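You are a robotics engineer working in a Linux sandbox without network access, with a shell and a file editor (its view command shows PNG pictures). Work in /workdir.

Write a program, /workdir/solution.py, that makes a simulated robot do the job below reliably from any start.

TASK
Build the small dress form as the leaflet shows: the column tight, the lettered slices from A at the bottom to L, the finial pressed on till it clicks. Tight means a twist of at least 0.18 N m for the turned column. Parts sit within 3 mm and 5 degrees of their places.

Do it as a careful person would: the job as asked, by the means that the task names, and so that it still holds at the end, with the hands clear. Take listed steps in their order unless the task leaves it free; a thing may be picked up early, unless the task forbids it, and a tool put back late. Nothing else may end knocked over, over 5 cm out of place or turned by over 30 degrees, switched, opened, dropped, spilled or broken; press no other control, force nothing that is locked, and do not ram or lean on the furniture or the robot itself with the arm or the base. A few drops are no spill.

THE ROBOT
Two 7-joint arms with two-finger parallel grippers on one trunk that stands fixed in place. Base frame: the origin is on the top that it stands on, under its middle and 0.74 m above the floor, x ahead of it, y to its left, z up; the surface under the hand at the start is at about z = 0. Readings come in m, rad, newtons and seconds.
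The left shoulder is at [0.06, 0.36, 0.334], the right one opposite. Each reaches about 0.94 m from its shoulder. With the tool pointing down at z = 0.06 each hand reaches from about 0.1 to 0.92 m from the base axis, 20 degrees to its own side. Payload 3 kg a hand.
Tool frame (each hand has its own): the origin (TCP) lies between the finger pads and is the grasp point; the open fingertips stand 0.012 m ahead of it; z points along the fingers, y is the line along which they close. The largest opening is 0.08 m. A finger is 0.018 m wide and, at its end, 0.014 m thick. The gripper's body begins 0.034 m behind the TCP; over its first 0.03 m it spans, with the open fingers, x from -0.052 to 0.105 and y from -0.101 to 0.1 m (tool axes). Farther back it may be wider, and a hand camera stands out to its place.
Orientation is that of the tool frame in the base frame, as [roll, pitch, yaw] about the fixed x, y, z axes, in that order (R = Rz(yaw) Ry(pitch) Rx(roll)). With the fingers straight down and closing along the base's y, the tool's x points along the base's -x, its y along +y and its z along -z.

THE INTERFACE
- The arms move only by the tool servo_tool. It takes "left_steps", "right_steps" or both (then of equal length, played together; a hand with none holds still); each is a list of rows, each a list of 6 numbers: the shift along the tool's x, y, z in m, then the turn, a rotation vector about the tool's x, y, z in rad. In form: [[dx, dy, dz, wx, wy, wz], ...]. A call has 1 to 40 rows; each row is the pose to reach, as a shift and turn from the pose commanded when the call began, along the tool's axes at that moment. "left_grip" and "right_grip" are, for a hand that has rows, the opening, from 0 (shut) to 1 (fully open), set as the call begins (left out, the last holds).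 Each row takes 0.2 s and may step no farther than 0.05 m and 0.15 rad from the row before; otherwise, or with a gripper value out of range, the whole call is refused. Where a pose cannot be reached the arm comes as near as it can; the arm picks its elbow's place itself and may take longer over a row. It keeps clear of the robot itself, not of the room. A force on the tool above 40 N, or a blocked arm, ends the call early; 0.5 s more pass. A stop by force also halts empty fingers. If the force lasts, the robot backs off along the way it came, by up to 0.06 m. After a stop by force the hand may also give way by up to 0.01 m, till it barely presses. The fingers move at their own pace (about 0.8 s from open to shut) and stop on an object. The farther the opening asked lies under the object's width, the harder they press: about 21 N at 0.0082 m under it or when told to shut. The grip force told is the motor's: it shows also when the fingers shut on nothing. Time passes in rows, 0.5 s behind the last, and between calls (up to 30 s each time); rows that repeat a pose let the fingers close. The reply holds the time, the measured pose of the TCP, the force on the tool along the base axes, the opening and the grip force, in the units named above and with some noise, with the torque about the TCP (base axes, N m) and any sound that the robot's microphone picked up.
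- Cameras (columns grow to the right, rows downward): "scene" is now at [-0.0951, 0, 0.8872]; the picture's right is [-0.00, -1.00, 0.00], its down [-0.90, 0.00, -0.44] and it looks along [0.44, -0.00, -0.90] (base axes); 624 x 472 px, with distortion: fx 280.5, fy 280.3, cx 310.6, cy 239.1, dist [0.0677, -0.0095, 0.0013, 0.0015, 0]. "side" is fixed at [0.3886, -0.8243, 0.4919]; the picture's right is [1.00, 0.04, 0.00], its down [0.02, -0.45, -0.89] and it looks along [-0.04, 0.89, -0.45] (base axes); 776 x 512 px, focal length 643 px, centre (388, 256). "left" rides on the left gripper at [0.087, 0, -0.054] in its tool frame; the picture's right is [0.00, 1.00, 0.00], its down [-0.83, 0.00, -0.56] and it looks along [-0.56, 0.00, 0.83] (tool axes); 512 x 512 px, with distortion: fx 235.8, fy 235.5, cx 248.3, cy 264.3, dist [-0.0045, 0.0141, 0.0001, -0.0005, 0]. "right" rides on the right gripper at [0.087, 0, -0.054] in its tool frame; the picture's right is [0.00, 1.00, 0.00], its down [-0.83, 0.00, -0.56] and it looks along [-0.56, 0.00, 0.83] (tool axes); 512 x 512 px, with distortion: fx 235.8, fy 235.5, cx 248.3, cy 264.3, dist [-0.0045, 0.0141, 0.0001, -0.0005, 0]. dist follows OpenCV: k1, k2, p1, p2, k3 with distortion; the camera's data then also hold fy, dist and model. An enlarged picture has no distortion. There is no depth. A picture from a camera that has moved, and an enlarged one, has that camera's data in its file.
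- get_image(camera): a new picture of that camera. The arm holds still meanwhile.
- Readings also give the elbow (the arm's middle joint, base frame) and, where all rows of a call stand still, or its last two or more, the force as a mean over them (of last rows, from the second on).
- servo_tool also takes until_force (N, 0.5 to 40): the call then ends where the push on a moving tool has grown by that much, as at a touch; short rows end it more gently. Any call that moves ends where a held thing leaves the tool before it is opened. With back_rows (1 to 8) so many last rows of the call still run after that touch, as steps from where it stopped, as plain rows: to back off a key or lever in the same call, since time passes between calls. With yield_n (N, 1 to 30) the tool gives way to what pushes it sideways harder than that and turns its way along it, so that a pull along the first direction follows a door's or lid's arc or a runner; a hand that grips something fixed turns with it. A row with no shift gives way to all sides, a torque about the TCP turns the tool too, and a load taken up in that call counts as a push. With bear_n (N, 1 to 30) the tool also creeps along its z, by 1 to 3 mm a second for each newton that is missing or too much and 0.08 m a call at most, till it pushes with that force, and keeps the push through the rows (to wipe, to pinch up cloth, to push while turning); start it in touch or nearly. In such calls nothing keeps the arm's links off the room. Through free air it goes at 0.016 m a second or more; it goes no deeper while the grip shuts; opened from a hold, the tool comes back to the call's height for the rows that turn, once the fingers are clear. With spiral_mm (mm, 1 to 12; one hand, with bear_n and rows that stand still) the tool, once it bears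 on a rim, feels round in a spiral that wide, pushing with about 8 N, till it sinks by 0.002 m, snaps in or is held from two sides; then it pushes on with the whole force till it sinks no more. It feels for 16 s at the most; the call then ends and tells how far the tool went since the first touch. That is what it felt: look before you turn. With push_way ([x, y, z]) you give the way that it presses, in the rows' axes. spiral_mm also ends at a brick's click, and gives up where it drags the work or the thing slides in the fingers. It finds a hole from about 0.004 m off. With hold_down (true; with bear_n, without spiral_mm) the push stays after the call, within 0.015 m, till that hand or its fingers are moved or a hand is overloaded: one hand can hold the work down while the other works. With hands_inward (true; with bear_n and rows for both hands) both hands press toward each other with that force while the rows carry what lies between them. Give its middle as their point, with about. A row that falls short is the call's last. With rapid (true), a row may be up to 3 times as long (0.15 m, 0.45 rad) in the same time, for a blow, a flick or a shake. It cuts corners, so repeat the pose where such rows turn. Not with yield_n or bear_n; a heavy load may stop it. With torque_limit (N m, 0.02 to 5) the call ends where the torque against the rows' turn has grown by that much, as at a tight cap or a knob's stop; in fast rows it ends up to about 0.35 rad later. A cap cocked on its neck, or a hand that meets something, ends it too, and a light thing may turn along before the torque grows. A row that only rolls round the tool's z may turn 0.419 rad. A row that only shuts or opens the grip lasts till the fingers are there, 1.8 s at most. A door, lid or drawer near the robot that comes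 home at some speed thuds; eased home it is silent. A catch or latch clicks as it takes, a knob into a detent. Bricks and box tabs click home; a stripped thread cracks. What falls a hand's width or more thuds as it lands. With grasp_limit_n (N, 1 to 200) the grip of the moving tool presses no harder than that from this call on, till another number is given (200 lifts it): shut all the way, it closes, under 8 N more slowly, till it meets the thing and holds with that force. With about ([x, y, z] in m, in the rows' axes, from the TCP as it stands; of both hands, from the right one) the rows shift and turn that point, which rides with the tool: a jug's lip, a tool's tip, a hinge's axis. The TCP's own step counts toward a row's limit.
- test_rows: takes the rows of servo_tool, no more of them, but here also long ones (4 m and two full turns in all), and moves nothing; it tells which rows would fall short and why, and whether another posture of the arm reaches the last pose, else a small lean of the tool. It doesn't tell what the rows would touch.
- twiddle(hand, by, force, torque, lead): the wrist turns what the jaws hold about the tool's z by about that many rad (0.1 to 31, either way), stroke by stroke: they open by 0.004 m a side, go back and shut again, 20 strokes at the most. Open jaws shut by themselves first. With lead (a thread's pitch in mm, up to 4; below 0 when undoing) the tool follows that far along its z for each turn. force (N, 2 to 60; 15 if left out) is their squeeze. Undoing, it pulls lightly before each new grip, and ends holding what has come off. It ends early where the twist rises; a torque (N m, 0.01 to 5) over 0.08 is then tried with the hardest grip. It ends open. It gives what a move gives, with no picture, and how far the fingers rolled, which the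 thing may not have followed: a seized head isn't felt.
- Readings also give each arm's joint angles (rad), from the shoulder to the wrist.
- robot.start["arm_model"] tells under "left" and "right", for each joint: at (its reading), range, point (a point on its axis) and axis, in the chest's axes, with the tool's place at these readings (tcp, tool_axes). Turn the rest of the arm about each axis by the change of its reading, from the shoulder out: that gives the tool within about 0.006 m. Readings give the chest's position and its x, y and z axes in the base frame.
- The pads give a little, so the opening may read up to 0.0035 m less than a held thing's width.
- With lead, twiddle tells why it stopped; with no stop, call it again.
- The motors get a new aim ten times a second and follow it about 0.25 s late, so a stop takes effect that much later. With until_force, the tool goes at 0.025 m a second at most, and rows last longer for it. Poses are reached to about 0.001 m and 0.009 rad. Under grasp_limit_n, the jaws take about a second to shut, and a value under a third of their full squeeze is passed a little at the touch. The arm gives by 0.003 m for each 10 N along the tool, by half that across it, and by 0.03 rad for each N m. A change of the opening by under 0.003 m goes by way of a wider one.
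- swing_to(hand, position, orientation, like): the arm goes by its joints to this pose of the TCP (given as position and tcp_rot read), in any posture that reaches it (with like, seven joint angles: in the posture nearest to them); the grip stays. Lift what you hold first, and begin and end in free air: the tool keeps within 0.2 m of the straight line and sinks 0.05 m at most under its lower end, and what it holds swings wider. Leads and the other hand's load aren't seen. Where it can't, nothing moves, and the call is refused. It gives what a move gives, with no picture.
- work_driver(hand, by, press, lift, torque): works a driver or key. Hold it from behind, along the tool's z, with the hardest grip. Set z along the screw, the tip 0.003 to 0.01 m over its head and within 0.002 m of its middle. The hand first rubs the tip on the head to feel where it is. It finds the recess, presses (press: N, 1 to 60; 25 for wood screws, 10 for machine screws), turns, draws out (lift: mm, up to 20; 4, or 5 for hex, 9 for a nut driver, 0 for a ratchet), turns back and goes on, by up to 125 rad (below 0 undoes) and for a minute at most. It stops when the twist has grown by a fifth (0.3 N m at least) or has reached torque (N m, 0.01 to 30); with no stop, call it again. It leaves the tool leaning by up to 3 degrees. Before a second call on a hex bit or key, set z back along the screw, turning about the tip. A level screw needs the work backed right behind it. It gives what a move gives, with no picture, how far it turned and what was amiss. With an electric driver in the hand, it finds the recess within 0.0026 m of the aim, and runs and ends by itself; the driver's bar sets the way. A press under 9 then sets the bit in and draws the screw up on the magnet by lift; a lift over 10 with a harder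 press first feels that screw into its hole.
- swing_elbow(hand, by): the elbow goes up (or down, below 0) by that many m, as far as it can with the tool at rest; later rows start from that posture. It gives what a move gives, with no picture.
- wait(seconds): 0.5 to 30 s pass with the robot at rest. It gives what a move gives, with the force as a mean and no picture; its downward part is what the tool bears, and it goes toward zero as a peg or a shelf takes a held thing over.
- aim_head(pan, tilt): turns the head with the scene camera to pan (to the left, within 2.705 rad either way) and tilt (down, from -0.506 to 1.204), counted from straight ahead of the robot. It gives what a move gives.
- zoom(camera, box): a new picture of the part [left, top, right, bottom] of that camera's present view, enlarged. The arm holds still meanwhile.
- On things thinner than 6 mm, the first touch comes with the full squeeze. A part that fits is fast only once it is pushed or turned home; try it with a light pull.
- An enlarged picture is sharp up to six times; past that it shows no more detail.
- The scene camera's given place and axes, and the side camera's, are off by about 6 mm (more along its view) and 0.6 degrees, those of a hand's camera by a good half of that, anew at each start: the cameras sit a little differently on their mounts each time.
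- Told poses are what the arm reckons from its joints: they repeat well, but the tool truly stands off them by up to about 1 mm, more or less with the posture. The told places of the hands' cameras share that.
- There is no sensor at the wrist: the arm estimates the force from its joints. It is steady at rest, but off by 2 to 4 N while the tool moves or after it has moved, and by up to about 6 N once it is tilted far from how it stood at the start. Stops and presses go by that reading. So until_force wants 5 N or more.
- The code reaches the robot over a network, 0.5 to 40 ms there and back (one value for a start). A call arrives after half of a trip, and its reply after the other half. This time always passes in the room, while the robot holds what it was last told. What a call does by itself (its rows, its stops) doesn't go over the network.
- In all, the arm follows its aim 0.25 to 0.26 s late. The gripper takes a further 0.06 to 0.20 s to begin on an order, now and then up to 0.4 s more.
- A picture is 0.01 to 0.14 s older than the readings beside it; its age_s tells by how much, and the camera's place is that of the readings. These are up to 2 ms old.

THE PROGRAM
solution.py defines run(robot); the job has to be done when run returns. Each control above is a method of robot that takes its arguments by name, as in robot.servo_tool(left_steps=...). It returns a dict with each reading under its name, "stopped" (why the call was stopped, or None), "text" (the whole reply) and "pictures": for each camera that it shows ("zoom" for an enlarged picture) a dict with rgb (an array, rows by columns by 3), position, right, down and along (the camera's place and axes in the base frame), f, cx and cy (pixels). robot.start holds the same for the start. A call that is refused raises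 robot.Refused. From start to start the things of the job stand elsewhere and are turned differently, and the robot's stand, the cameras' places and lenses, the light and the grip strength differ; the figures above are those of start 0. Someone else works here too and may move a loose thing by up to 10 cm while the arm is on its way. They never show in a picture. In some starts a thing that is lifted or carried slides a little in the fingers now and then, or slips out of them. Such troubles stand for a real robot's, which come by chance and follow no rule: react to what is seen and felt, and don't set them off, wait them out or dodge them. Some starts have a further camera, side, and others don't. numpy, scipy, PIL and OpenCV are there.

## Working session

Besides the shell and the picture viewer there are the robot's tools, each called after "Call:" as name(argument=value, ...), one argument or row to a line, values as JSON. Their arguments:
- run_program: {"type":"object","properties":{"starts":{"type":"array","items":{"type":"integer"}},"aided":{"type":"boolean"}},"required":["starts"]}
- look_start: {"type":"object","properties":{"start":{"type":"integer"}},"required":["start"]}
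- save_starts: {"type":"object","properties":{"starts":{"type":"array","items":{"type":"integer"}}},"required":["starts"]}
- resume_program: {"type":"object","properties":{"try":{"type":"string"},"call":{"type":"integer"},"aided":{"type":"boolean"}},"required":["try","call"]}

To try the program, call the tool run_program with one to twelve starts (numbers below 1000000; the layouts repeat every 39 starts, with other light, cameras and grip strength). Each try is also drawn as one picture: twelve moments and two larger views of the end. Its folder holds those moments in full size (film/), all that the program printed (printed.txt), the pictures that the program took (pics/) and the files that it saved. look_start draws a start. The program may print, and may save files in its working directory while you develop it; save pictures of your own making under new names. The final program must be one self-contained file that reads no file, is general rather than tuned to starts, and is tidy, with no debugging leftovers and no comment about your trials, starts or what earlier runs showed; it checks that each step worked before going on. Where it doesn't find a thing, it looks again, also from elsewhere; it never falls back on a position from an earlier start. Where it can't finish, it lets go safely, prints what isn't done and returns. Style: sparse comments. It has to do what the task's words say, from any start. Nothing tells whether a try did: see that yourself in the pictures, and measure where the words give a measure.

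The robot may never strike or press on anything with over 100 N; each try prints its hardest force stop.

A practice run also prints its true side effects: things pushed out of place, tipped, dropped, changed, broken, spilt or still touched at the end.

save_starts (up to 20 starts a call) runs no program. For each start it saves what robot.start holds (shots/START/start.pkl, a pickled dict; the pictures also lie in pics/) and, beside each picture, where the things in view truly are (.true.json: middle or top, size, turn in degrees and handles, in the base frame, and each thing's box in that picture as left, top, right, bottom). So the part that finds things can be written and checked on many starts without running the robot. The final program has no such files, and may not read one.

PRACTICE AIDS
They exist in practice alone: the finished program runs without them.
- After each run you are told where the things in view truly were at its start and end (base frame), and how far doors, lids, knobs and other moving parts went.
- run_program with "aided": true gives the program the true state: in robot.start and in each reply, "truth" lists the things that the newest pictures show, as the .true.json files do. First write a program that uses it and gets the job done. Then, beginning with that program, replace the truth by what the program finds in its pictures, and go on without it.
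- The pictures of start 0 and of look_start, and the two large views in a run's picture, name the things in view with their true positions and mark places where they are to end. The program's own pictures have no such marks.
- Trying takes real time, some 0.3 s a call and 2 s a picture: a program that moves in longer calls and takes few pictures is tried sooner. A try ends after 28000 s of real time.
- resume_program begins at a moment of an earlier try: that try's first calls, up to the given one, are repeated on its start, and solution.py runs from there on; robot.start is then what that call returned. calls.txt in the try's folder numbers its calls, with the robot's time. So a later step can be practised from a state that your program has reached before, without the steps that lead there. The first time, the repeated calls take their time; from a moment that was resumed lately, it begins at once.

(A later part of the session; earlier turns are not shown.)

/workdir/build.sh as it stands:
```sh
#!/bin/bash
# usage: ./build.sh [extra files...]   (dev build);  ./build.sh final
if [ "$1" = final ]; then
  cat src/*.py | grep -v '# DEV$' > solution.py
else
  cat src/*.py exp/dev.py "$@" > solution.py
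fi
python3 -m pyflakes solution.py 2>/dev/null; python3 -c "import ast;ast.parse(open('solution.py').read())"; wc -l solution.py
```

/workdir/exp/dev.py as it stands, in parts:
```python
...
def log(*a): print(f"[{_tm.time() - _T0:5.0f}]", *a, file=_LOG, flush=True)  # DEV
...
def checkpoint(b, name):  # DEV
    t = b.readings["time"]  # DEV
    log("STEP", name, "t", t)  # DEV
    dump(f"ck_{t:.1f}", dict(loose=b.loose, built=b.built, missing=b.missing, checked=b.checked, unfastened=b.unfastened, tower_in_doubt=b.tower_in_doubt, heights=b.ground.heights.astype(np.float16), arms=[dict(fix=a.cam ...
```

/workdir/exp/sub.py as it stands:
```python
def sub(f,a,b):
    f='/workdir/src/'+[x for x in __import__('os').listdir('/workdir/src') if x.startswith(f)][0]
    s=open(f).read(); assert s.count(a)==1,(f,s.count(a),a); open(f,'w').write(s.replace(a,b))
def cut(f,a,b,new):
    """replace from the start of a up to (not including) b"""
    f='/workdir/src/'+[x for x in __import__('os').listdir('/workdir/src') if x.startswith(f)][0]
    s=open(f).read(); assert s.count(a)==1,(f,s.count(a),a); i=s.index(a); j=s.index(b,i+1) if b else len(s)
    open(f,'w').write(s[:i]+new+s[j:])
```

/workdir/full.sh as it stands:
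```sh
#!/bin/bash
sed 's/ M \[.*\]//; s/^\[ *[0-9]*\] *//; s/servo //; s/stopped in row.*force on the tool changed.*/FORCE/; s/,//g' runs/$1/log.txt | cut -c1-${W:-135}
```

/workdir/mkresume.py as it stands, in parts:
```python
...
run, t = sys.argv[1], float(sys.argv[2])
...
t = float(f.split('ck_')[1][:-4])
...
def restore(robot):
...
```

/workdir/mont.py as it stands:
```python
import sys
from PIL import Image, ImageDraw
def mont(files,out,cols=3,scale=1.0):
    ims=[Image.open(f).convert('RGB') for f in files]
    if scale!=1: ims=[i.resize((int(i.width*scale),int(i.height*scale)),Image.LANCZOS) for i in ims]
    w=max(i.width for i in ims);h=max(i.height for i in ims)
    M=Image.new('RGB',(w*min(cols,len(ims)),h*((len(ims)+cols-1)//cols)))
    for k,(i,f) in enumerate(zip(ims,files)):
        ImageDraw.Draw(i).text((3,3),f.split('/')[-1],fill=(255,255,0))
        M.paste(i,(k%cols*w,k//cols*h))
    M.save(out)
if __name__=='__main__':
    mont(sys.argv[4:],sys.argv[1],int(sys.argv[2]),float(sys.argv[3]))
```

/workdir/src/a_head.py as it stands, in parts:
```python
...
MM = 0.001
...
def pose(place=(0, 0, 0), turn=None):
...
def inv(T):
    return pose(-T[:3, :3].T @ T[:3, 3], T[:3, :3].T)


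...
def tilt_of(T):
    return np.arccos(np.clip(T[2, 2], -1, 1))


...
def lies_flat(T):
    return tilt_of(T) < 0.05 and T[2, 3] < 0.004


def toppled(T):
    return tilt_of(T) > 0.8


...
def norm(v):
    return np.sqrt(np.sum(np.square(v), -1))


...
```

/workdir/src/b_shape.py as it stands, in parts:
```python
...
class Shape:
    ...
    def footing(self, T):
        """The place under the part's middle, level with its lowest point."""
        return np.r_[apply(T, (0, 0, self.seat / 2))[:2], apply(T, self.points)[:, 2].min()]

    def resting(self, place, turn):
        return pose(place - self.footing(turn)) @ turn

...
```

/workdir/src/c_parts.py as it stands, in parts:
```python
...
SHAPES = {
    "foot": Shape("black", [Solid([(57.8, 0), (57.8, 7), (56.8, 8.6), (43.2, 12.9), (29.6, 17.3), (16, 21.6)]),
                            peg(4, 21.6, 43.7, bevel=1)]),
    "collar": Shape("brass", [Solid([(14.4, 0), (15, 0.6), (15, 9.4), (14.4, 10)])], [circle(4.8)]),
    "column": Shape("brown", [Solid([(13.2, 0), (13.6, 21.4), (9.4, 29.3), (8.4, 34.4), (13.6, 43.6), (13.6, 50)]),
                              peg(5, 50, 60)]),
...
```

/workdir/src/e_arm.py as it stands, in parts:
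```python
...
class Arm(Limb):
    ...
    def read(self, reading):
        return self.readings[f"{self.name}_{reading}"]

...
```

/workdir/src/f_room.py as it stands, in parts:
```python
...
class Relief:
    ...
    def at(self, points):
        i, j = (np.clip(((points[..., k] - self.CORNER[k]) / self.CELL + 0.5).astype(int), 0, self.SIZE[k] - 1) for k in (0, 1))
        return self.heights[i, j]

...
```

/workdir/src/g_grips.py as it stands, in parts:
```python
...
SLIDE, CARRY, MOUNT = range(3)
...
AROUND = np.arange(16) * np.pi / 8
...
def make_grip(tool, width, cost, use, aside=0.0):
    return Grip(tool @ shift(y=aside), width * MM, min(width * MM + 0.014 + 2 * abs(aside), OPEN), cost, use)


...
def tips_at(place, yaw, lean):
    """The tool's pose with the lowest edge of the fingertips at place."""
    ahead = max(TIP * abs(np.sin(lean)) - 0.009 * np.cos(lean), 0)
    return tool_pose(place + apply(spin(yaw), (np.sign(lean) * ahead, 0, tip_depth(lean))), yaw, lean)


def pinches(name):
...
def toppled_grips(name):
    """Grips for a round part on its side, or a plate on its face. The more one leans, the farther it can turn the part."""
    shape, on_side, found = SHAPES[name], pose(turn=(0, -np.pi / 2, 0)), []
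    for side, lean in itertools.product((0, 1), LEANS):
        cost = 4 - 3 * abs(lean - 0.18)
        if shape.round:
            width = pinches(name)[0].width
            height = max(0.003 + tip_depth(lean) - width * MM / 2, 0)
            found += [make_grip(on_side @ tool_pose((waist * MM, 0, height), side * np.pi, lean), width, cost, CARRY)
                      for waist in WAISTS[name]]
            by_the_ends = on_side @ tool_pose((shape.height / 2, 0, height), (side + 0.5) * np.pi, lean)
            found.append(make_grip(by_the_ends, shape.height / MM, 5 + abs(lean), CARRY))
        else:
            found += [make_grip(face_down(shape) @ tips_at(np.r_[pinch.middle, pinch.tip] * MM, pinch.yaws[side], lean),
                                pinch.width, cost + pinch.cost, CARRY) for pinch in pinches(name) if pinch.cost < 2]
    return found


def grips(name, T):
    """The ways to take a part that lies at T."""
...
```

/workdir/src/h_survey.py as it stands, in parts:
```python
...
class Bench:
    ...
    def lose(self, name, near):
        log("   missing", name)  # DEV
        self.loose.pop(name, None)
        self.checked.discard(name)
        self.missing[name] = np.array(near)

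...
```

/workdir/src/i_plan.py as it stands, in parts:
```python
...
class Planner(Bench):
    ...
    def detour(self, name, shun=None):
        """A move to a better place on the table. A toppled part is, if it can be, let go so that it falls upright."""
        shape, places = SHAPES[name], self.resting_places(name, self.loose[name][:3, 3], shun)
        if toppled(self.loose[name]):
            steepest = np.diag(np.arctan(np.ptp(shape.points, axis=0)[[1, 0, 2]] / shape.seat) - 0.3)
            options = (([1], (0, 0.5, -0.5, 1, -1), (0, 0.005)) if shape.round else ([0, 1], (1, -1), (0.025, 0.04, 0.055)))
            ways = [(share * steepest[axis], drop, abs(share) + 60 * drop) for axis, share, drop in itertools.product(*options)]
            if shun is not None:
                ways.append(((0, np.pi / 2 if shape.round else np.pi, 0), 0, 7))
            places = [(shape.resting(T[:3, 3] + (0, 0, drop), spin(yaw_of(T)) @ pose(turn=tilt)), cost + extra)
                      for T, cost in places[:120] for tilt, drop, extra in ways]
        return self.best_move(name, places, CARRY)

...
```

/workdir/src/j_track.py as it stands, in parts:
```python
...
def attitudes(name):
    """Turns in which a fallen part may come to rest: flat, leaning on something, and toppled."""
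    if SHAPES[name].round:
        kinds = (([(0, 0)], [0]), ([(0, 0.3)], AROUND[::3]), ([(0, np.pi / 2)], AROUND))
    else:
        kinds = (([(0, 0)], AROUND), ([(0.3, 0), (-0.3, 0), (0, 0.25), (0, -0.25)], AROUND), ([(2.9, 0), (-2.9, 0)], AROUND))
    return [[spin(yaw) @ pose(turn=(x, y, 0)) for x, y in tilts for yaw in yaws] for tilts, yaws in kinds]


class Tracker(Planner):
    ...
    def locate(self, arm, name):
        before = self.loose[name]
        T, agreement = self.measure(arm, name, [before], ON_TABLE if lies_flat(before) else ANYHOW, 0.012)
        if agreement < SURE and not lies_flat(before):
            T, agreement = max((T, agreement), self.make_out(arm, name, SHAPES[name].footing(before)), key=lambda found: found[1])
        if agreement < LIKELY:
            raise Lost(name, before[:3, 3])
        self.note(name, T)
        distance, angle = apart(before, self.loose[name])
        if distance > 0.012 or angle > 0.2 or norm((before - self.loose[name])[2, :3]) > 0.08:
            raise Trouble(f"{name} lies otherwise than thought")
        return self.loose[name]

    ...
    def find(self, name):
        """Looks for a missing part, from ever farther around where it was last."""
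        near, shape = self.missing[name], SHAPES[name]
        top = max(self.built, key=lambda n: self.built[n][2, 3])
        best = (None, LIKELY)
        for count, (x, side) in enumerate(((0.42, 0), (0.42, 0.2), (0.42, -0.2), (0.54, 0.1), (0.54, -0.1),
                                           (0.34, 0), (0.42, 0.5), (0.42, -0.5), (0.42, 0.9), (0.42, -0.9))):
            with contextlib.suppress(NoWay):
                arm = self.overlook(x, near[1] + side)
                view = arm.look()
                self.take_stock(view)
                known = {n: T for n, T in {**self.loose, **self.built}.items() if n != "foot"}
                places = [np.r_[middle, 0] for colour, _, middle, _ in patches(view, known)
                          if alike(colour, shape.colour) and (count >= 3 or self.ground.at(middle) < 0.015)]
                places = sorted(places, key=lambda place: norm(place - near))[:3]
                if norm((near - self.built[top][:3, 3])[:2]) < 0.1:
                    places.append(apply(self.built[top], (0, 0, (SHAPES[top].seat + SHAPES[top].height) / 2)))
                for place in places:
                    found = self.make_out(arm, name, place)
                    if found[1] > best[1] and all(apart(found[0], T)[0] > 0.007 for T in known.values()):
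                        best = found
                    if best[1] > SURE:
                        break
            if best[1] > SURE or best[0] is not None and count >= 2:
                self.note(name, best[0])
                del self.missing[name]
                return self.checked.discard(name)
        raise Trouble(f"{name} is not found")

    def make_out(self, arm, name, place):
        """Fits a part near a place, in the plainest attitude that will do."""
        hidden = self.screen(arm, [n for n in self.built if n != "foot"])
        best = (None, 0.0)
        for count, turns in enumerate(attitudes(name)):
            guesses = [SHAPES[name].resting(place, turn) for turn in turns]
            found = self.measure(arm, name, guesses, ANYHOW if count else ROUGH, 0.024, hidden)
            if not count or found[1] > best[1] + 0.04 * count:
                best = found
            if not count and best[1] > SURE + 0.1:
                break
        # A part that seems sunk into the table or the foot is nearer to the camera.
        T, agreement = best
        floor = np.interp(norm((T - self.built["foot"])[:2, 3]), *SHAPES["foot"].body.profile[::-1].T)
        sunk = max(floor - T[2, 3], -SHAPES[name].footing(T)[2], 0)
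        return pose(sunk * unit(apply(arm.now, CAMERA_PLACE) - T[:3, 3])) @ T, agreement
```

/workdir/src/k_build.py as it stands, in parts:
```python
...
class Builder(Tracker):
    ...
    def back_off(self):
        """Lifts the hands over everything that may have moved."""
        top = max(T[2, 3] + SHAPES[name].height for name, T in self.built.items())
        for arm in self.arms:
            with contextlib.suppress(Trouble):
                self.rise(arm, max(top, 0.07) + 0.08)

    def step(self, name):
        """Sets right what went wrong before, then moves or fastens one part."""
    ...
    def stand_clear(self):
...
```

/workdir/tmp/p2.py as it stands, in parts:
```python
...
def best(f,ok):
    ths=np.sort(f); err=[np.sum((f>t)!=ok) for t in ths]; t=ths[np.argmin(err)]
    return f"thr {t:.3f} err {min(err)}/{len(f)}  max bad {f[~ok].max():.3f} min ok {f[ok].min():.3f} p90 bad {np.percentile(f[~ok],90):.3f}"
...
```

View /workdir/tmp/m.png

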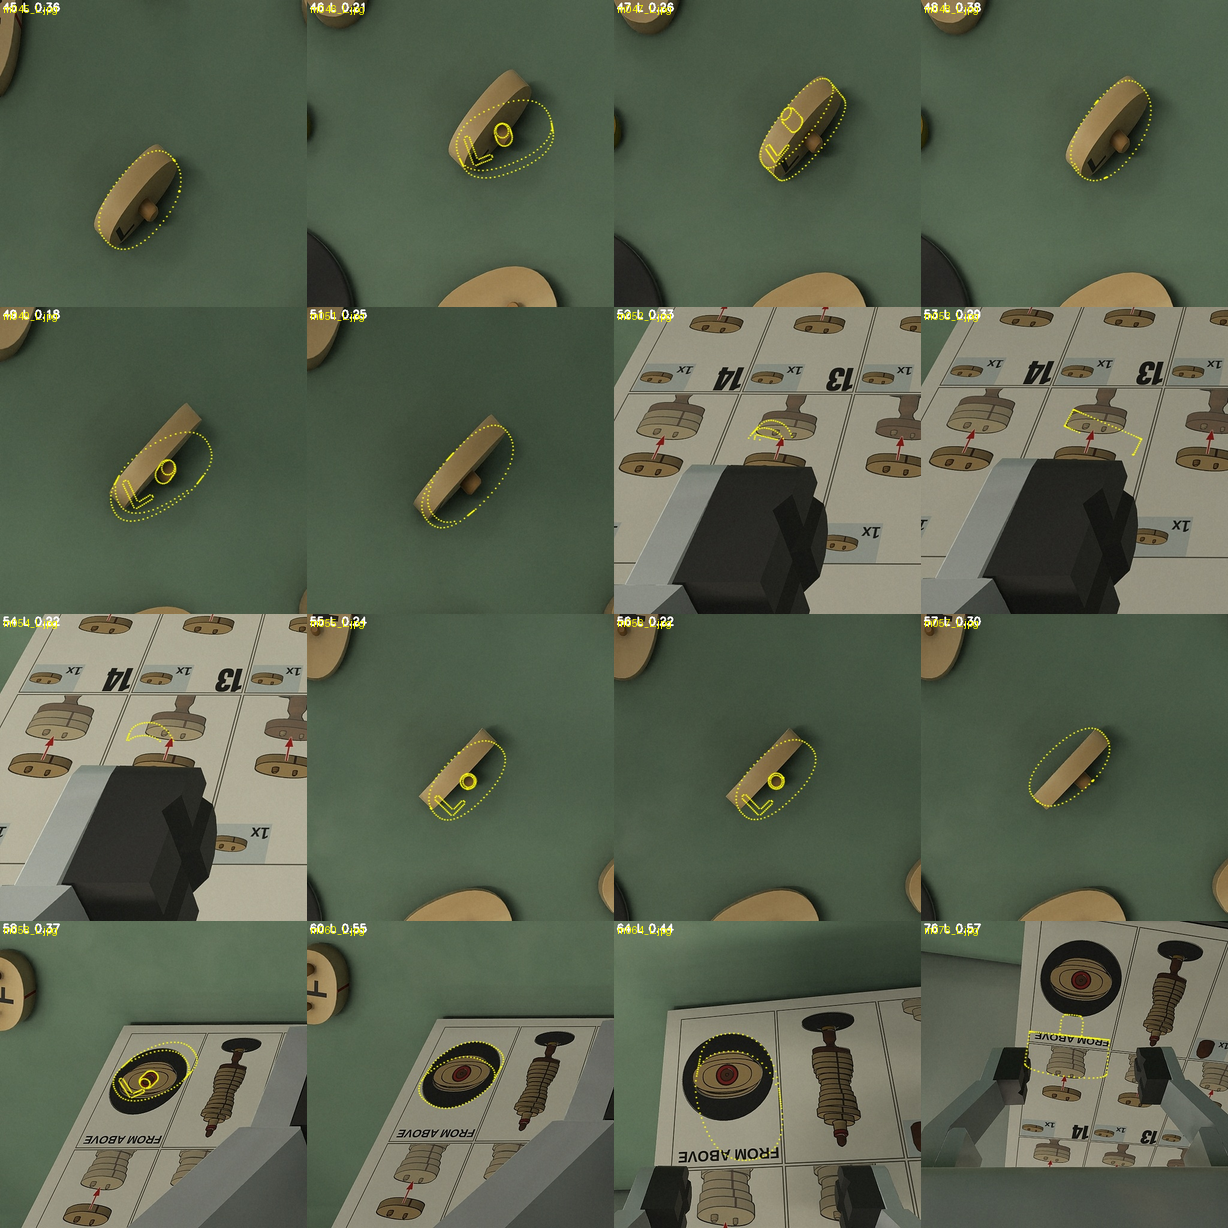

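```bash
cd /workdir && cp -r src old/src_ctx6 && python3 - <<'E'
exec(open('/workdir/exp/sub.py').read())
sub('j', '''    """Turns in which a fallen part may come to rest: flat, leaning on something, and toppled."""''', '''    """Turns in which a fallen part may come to rest: flat, leaning on something, toppled, on edge."""''')
sub('j', '''        kinds = (([(0, 0)], AROUND), ([(0.3, 0), (-0.3, 0), (0, 0.25), (0, -0.25)], AROUND), ([(2.9, 0), (-2.9, 0)], AROUND))
''', '''        kinds = [(tilts, AROUND) for tilts in ([(0, 0)], [(0.3, 0), (-0.3, 0), (0, 0.25), (0, -0.25)],
                                               [(2.9, 0), (-2.9, 0)], [(np.pi / 2, 0), (-np.pi / 2, 0)])]
''')
sub('j', '''(count >= 3 or self.ground.at(middle) < 0.015)]''', '''self.ground.at(middle) < (0.015 if count < 3 else 0.1)]''')
sub('j', '''            if not count or found[1] > best[1] + 0.04 * count:
''', '''            floating = SHAPES[name].footing(found[0])[2] > place[2] + 0.04
            if not count or found[1] > best[1] + 0.04 * count and not floating:
''')
sub('g', '''    """Grips for a round part on its side, or a plate on its face. The more one leans, the farther it can turn the part."""''',
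 '''    """Grips for a part on its side or on its face. The more one leans, the farther it can turn the part."""''')
sub('g', '''pinch.width, cost + pinch.cost, CARRY) for pinch in pinches(name) if pinch.cost < 2]
''', '''pinch.width, cost + pinch.cost, CARRY) for pinch in pinches(name) if pinch.cost < 2]
            by_the_edge = tips_at((0, 0, np.ptp(shape.points[:, 1]) - 0.009), side * np.pi, lean)
            found += [make_grip(inv(shape.resting(0, pose(turn=(roll, 0, 0)))) @ by_the_edge, shape.rim / MM, 4 + abs(lean), CARRY)
                      for roll in (np.pi / 2, -np.pi / 2)]
''')
E
cat exp/why2.py | head -50; cat exp/ck.py; cat tmp/topple.py; cat mkresume.py
```

```text
import sys; sys.path.insert(0,'/workdir/exp')
from mock import *
np.set_printoptions(legacy='1.25')
def why(b,n):
    p=b.loose[n][:3,3]; print(p)
    print({m:(T[:2,3]-p[:2]).round(3) for m,T in b.loose.items() if norm(T[:3,3]-p)<0.2})
    if SHAPES[n].round and lies_flat(b.loose[n]): b.loose[n]=pose(p)@spin(b.arms[int(p[1]<0)].bearing(p))
    T=b.loose[n]; rel=b.relief([n]).widened(.004); out=[]
    for arm in b.arms:
        gs=grips(n,T); P=np.array([T@g.tool for g in gs]); q,s=arm.postures(P); q2,s2=arm.postures(shift(z=.045)@P); o=b.other(arm)
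        r=arm.room(q,o,o.upright(o.parks)); r2=arm.room(q2,o,o.upright(o.parks))
        for k,g in enumerate(gs):
            hand=hand_points(round(g.opening,3)); pts=apply(P[k],hand); fl=rel.at(pts)
            least=np.where(hand[:,0]>0.05,0.097,0.102); rr=np.hypot(pts[:,0]-arm.shoulder[0],abs(pts[:,1])-0.36)
            pen=np.where(pts[:,2]<0.16,least-rr,-1); i=pen.argmax(); j=(pts[:,2]-fl).argmin()
            bad=max(pen[i],0)*3+max(0,-(pts[:,2]-fl)[j])*0.2+max(0,min(max(s[k],s2[k]),3)-1)*.05+max(0,-min(r[k],r2[k]))
            out.append((bad,f"{arm.name} w{g.width*1000:.0f} z{P[k,2,3]:.3f} lean {np.arcsin(P[k,2,0]):.2f} yaw {yaw_of(P[k]@DOWN):.2f} s {s[k]:.2f} {s2[k]:.2f} room {r[k]:.3f} keepout {pen[i]:.3f} at {hand[i].round(3)} op {g.opening:.3f} all {rel.headroom(arm,q[k:k+1],g.opening)[0]:.3f} floor {(pts[:,2]-fl)[j]:.3f} at {hand[j].round(3)} {pts[j].round(3)}"))
    for x in sorted(out)[:8]: print(x[1])
if __name__=='__main__': why(layout(int(sys.argv[1]))[0],sys.argv[2])
import sys; sys.path.insert(0,'/workdir/exp')
from why2 import *
def load(run,t):
    b=B(R); b.notes=[]
    for a in b.arms: a.calibrated=True; setq(a,a.postures(a.parks[:1])[0][0])
    s=pickle.load(open(f'runs/{run}/ck_{t}.pkl','rb')); b.ground=Relief(s.pop('heights')); s.pop('arms'); vars(b).update(s); return b
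if __name__=='__main__':
    b=load(sys.argv[1],sys.argv[2]); n=sys.argv[3]; why(b,n); p=b.plan(n); print(p.cost,p.use,p.grip)
def lay_plan(b, name, rng):
    sh = SHAPES[name]; rest = b.resting_places(name, b.loose[name][:3, 3]); keep_grips = globals()["grips"]
    if sh.round:
        places = [(sh.resting(T[:3, 3] + (0, 0, 0.004 * (name == "finial")), spin(yaw_of(T)) @ pose(turn=(0, t, 0)) @ spin(y)), c + rng.uniform(0, 0.5) + 5 * (1.57 - t))
                  for T, c in rest[:24] for t in (1.45, 1.3, 1.15, 1.0) for y in AROUND]
        globals()["grips"] = lambda n, T: [g for g in keep_grips(n, T) if 0.55 < tilt_of(g.tool @ DOWN) < 1.05 and g.opening < 0.05]
    else:
        places = [(sh.resting(T[:3, 3] + (0, 0, d), spin(yaw_of(T)) @ pose(turn=(0, t, 0))), c + 100 * d) for T, c in rest for t in (1.95, -1.95) for d in (0.03, 0.045, 0.06)]
        globals()["grips"] = lambda n, T: [g._replace(tool=inv(face_down(sh)) @ g.tool) for g in toppled_grips(n) if abs(g.tool[1, 1]) > 0.9]
    plan = b.best_move(name, places, CARRY)
    globals()["grips"] = keep_grips
    return plan
def run(robot):
    spy(robot)
    b = Builder(robot)
    try:
        b.survey()
        rng = np.random.default_rng(int(abs(robot.start["left_position"][0]) * 1e5))
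        names = []
        for n in "DGLAHIK":
            if len(names) < 2 and n in b.loose and lay_plan(b, n, rng).arm: names.append(n)
        for name in names[::-1]:
            try:
                plan = lay_plan(b, name, rng)
                if plan.arm:
                    b.carry_out(plan); b.find(name); print("laid", name, round(tilt_of(b.loose[name]), 2))
            except Trouble as t:
                print("lay", name, t)
                if isinstance(t, Lost): b.lose(*t.args)
                b.back_off()
                for arm in b.arms:
                    if arm.hold: b.put_away(arm)
        for name in names:
            for _ in range(12):
                if name in b.loose and lies_flat(b.loose[name]): print("stood", name, _); break
                checkpoint(b, name)
                b.checked |= set(b.loose)
                if name in b.loose and not toppled(b.loose[name]): print('leaning', name); break
                try: b.step(name)
                except Trouble as t:
                    log("TROUBLE", t); print("T:", t)
                    if isinstance(t, Lost): b.lose(*t.args)
                    b.back_off()
    except Trouble as trouble:
        print(trouble)
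    b.stand_clear()
#!/usr/bin/env python3
"""mkresume.py RUN TIME [extra.py]: builds solution.py that resumes from the checkpoint nearest to TIME; prints the call number."""
import sys, glob, pickle, zlib, base64, subprocess
run, t = sys.argv[1], float(sys.argv[2])
f = min(glob.glob(f'runs/{run}/ck_*.pkl'), key=lambda f: abs(float(f.split('ck_')[1][:-4]) - t))
t = float(f.split('ck_')[1][:-4])
calls = [l.split() for l in open(f'runs/{run}/calls.txt')]
call = min((c for c in calls if c[3] != 'zoom'), key=lambda c: abs(float(c[1]) - t))
import cv2
ck = pickle.load(open(f, 'rb')); sv = pickle.load(open(f'runs/{run}/survey.pkl', 'rb'))
ck['sights'] = [((cv2.imencode('.jpg', v[0], [1, 95])[1],) + v[1:], sv['loose']) for v in sv['views']]
blob = base64.b64encode(zlib.compress(pickle.dumps(ck), 9)).decode()
open('tmp/resume.py', 'w').write(f'''
def restore(robot):
    import base64, zlib
    s = _pk.loads(zlib.decompress(base64.b64decode("{blob}")))
    spy(robot)
    if "left_position" not in robot.start or "right_position" not in robot.start:
        robot.start.update(robot.wait(seconds=0.5))
    robot.start.setdefault("pictures", {{}})
    robot.start.setdefault("arm_model", {{n: dict(point=[a["shoulder"] - robot.start["chest position"]], range=a["ranges"]) for n, a in zip(HANDS, s["arms"])}})
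    b = Builder(robot)
    b.ground = Relief(s.pop("heights"))
    for arm, a in zip(b.arms, s.pop("arms")):
        arm.camera.fix, arm.offsets, arm.calibrated, arm.aim = a["fix"], a["offsets"], a["calibrated"], a["aim"]
        arm.hold = a["hold"] and Hold(*a["hold"])
    s["sights"] = [(View(dict(rgb=cv2.imdecode(j, 1), f=f, cx=c[0], cy=c[1], right=T[:3,0], down=T[:3,1], along=T[:3,2], position=T[:3,3]), np.eye(4)), k) for (j, f, c, T), k in s["sights"]]
    vars(b).update(s)
    return b
def run(robot):
    b = restore(robot)
    try:
        b.assemble()
    except Trouble as trouble:
        print(trouble)
    b.stand_clear(); print('todo', b.todo())
    print("real", round(_tm.time() - _T0), "cpu", round(_tm.process_time()))
''')
subprocess.run(['./build.sh', 'tmp/resume.py'] + sys.argv[3:])
print('checkpoint', t, 'call', call)
```

```bash
cd /workdir && cat > tmp/standL.py <<'E'
def run(robot):
    b = restore(robot); name = "L"
    for _ in range(10):
        if name in b.loose and lies_flat(b.loose[name]): print("stood", name, _); break
        checkpoint(b, name)
        b.checked |= set(b.loose)
        try: b.step(name)
        except Trouble as t:
            log("TROUBLE", t); print("T:", t)
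            if isinstance(t, Lost): b.lose(*t.args)
            b.back_off()
    b.stand_clear()
E
./mkresume.py 027_start23 222.2 tmp/standL.py
```

```text
2082 solution.py
checkpoint 222.2 call ['132', '222.2', 's', 'servo_tool']
```

Call:
resume_program(
  try="027_start23",
  call=132,
)

```text
start 23: the program ran to its end; ended at 399 s after 75 calls; force stops 0; side effects: none; picture: runs/028_start23/film.png
truly, at the start (base frame, m): form foot middle [0.377, -0.063, 0.022], turned -90.0 degrees; column collar middle [0.263, -0.04, 0.005], turned 162.0 degrees; hip plate middle [0.482, -0.015, 0.011], turned -88.0 degrees; form slice middle [0.384, 0.089, 0.01], turned 115.0 degrees; form slice middle [0.281, -0.403, 0.01], turned -74.0 degrees; form slice middle [0.147, 0.234, 0.01], turned 118.0 degrees; form slice middle [0.331, -0.211, 0.01], turned 107.0 degrees; form slice middle [0.484, 0.194, 0.01], turned 20.0 degrees; form slice middle [0.517, -0.359, 0.01], turned 170.0 degrees; form slice middle [0.476, 0.079, 0.01], turned -89.0 degrees; form slice middle [0.236, -0.269, 0.01], turned -61.0 degrees; form slice middle [0.346, 0.231, 0.01], turned 120.0 degrees; form slice middle [0.386, -0.345, 0.01], turned 73.0 degrees; form slice middle [0.165, 0.0, 0.01], turned 171.0 degrees; form slice middle [0.443, -0.224, 0.011], turned -10.0 degrees; form neck middle [0.139, 0.105, 0.019], turned 57.0 degrees
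truly, at the end (base frame, m): form foot middle [0.377, -0.063, 0.022], turned -90.0 degrees; column collar middle [0.263, -0.04, 0.005], turned 162.0 degrees; hip plate middle [0.482, -0.015, 0.011], turned -88.0 degrees; form slice middle [0.384, 0.089, 0.01], turned 115.0 degrees; form slice middle [0.281, -0.403, 0.01], turned -74.0 degrees; form slice middle [0.147, 0.234, 0.01], turned 118.0 degrees; form slice middle [0.371, -0.252, 0.01], turned 2.0 degrees; form slice middle [0.484, 0.194, 0.01], turned 20.0 degrees; form slice middle [0.517, -0.359, 0.01], turned 170.0 degrees; form slice middle [0.476, 0.079, 0.01], turned -89.0 degrees; form slice middle [0.236, -0.269, 0.01], turned -61.0 degrees; form slice middle [0.346, 0.231, 0.01], turned 120.0 degrees; form slice middle [0.386, -0.345, 0.01], turned 73.0 degrees; form slice middle [0.165, 0.0, 0.01], turned 171.0 degrees; form slice middle [0.271, 0.042, 0.011], turned 0.0 degrees; form neck middle [0.139, 0.105, 0.019], turned 57.0 degrees
T: L lies otherwise than thought
T: L lies otherwise than thought
T: L lies otherwise than thought
T: L lies otherwise than thought
T: L lies otherwise than thought
T: L lies otherwise than thought
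T: L lies otherwise than thought
```

```bash
cd /workdir && W=170 ./full.sh 028_start23 | grep -E "PLAN|TROUBLE|measure|missing" | head -60;  python3 mont.py tmp/m.png 5 0.5 $(ls runs/028_start23/m0* | sed -n '4,23p')
```

```text
measure 1 L 0.17 [275.0 98.4 0.6] yaw 102.2 up [-0.001 0.0 1.0] moved [8.7 6.9 0.6 -0.6 -0.3 1783.5] 
measure 2 L 0.27 [272.4 95.6 9.4] yaw -59.0 up [0.276 0.132 0.952] moved [6.2 3.5 4.0 -538.6 33.2 -1043.9] 
measure 3 L 0.37 [268.0 89.7 18.2] yaw -42.8 up [-0.118 0.19 -0.975] moved [1.7 2.4 4.4 366.9 -276.7 726.7] 
measure 4 L 0.69 [264.2 85.2 22.5] yaw 137.4 up [0.68 0.73 -0.064] moved [-2.0 7.0 12.8 -95.0 2391.5 -125.7] 
PLAN L right 8.8 grip 4 lean 0.12 use 1 [270.0 96.6 37.1] yaw 0.0 up [0.0 -0.784 0.621]
measure 5 L 0.75 [265.4 85.6 18.7] yaw 136.9 up [0.684 0.729 -0.035] moved [-0.2 -3.7 1.4 -28.6 -5.8 67.9] 
measure 6 L 0.78 [265.0 85.8 16.2] yaw 136.8 up [0.685 0.728 -0.024] moved [0.5 -2.5 -0.0 -11.2 -1.6 24.8] 
measure 7 L 0.89 [269.7 96.4 82.9] yaw 0.5 up [0.01 -0.785 0.62] moved [0.2 0.2 1.0 -0.3 2.4 0.9] 
missing L
measure 8 L 0.19 [269.8 37.1 2.9] yaw -3.0 up [0.0 -0.0 1.0] moved [-0.5 -1.4 2.9 0.0 0.1 -53.1] 
measure 9 L 0.34 [271.1 42.0 10.4] yaw -0.1 up [0.007 -0.548 0.836] moved [0.7 3.3 5.1 280.2 8.1 -6.0] 
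measure 10 L 0.89 [271.1 36.9 21.1] yaw 0.2 up [0.02 0.541 -0.841] moved [0.7 2.8 1.5 812.9 25.8 -7.2] 
measure 11 L 0.41 [267.5 40.5 2.2] yaw -2.5 up [0.083 -0.943 -0.322] moved [-2.8 -13.3 4.5 340.4 22.4 368.5] 
PLAN L left 10.2 grip 2.4 lean 0.13 use 1 [240.0 116.5 69.1] yaw 0.0 up [0.0 0.784 0.621]
measure 12 L 0.72 [271.9 37.9 20.8] yaw -4.7 up [-0.004 0.536 -0.844] moved [0.8 -0.7 0.8 -7.3 -23.8 115.6] 
TROUBLE L lies otherwise than thought
PLAN L left 12.7 grip 2.4 lean 0.15 use 1 [240.0 116.5 69.1] yaw 0.0 up [0.0 0.784 0.621]
measure 13 L 0.76 [270.9 38.1 21.2] yaw 4.1 up [0.021 0.535 -0.844] moved [-1.0 -0.3 -0.2 -0.3 24.8 -198.0] 
TROUBLE L lies otherwise than thought
PLAN L right 10.5 grip 2.4 lean 0.16 use 1 [270.0 36.6 69.1] yaw 180.0 up [-0.0 -0.784 0.621]
measure 14 L 0.77 [272.0 38.0 20.7] yaw -4.7 up [-0.002 0.535 -0.845] moved [1.0 0.5 0.3 -0.4 -23.3 196.5] 
TROUBLE L lies otherwise than thought
PLAN L right 12.8 grip 2.4 lean 0.15 use 1 [273.6 80.1 69.1] yaw 135.0 up [-0.554 -0.554 0.621]
measure 15 L 0.73 [271.1 38.0 21.0] yaw 3.9 up [0.023 0.536 -0.844] moved [-1.0 -0.1 -0.2 0.9 25.3 -193.6] 
TROUBLE L lies otherwise than thought
PLAN L left 12.6 grip 2.4 lean 0.16 use 1 [240.0 116.5 69.1] yaw 0.0 up [0.0 0.784 0.621]
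measure 16 L 0.73 [272.0 38.5 21.4] yaw -4.5 up [-0.007 0.534 -0.845] moved [1.0 -0.5 -0.0 -2.0 -30.3 193.0] 
TROUBLE L lies otherwise than thought
PLAN L left 16.5 grip 2.4 lean 0.15 use 1 [240.0 116.5 69.1] yaw 0.0 up [0.0 0.784 0.621]
measure 17 L 0.75 [270.8 38.5 20.9] yaw 4.2 up [0.021 0.536 -0.844] moved [-1.1 0.4 0.5 2.2 28.3 -196.4] 
TROUBLE L lies otherwise than thought
PLAN L right 14.6 grip 2.4 lean 0.15 use 1 [273.6 80.1 69.1] yaw 135.0 up [-0.554 -0.554 0.621]
measure 18 L 0.77 [271.4 38.3 21.3] yaw -4.6 up [-0.0 0.536 -0.844] moved [0.6 0.0 -0.5 -0.1 -21.4 193.8] 
TROUBLE L lies otherwise than thought
```

View /workdir/tmp/m.png

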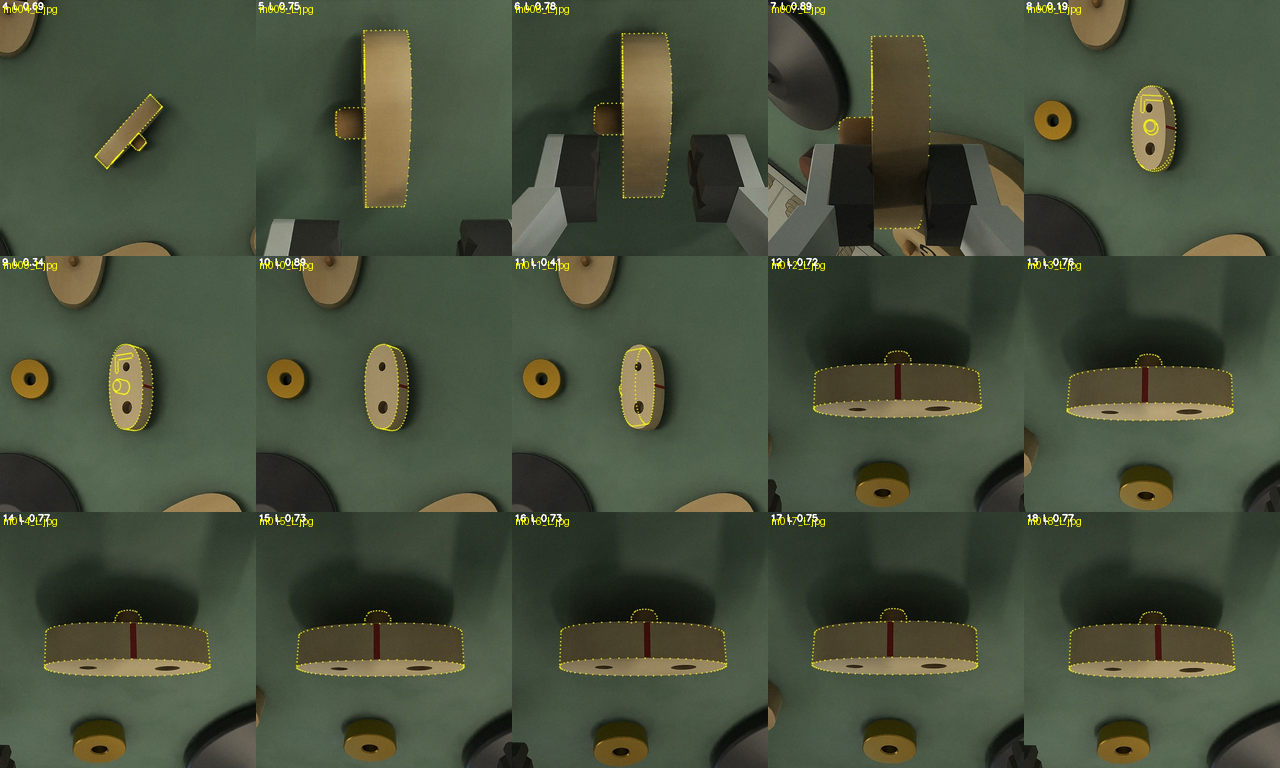

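```bash
cd /workdir && python3 - <<'E'
exec(open('/workdir/exp/sub.py').read())
sub('i', '''            options = (([1], (0, 0.5, -0.5, 1, -1), (0, 0.005)) if shape.round else ([0, 1], (1, -1), (0.025, 0.04, 0.055)))
''', '''            from_its_side = ([int(shape.round)], (0, 0.5, -0.5, 1, -1), (0, 0.005))
            options = from_its_side if self.loose[name][2, 2] > -0.5 else ([0, 1], (1, -1), (0.025, 0.04, 0.055))
''')
sub('j', '''angle > 0.2 or norm((before - self.loose[name])[2, :3]) > 0.08:''', '''angle > 0.25 or abs(tilt_of(before) - tilt_of(self.loose[name])) > 0.08:''')
E
./mkresume.py 027_start23 222.2 tmp/standL.py
```

```text
2083 solution.py
checkpoint 222.2 call ['132', '222.2', 's', 'servo_tool']
```

Call:
resume_program(
  try="027_start23",
  call=132,
)

```text
start 23: the program ran to its end; ended at 283 s after 36 calls; force stops 0; side effects: none; picture: runs/029_start23/film.png
truly, at the start (base frame, m): form foot middle [0.377, -0.063, 0.022], turned -90.0 degrees; column collar middle [0.263, -0.04, 0.005], turned 162.0 degrees; hip plate middle [0.482, -0.015, 0.011], turned -88.0 degrees; form slice middle [0.384, 0.089, 0.01], turned 115.0 degrees; form slice middle [0.281, -0.403, 0.01], turned -74.0 degrees; form slice middle [0.147, 0.234, 0.01], turned 118.0 degrees; form slice middle [0.331, -0.211, 0.01], turned 107.0 degrees; form slice middle [0.484, 0.194, 0.01], turned 20.0 degrees; form slice middle [0.517, -0.359, 0.01], turned 170.0 degrees; form slice middle [0.476, 0.079, 0.01], turned -89.0 degrees; form slice middle [0.236, -0.269, 0.01], turned -61.0 degrees; form slice middle [0.346, 0.231, 0.01], turned 120.0 degrees; form slice middle [0.386, -0.345, 0.01], turned 73.0 degrees; form slice middle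 [0.165, 0.0, 0.01], turned 171.0 degrees; form slice middle [0.443, -0.224, 0.011], turned -10.0 degrees; form neck middle [0.139, 0.105, 0.019], turned 57.0 degrees
truly, at the end (base frame, m): form foot middle [0.377, -0.063, 0.022], turned -90.0 degrees; column collar middle [0.263, -0.04, 0.005], turned 162.0 degrees; hip plate middle [0.482, -0.015, 0.011], turned -88.0 degrees; form slice middle [0.384, 0.089, 0.01], turned 115.0 degrees; form slice middle [0.281, -0.403, 0.01], turned -74.0 degrees; form slice middle [0.147, 0.234, 0.01], turned 118.0 degrees; form slice middle [0.371, -0.252, 0.01], turned 2.0 degrees; form slice middle [0.484, 0.194, 0.01], turned 20.0 degrees; form slice middle [0.517, -0.359, 0.01], turned 170.0 degrees; form slice middle [0.476, 0.079, 0.01], turned -89.0 degrees; form slice middle [0.236, -0.269, 0.01], turned -61.0 degrees; form slice middle [0.346, 0.231, 0.01], turned 120.0 degrees; form slice middle [0.386, -0.345, 0.01], turned 73.0 degrees; form slice middle [0.165, 0.0, 0.01], turned 171.0 degrees; form slice middle [0.271, 0.095, 0.011], turned 1.0 degrees; form neck middle [0.139, 0.105, 0.019], turned 57.0 degrees
stood L 3
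```

```bash
cd /workdir && ./build.sh
```

```text
2046 solution.py
```

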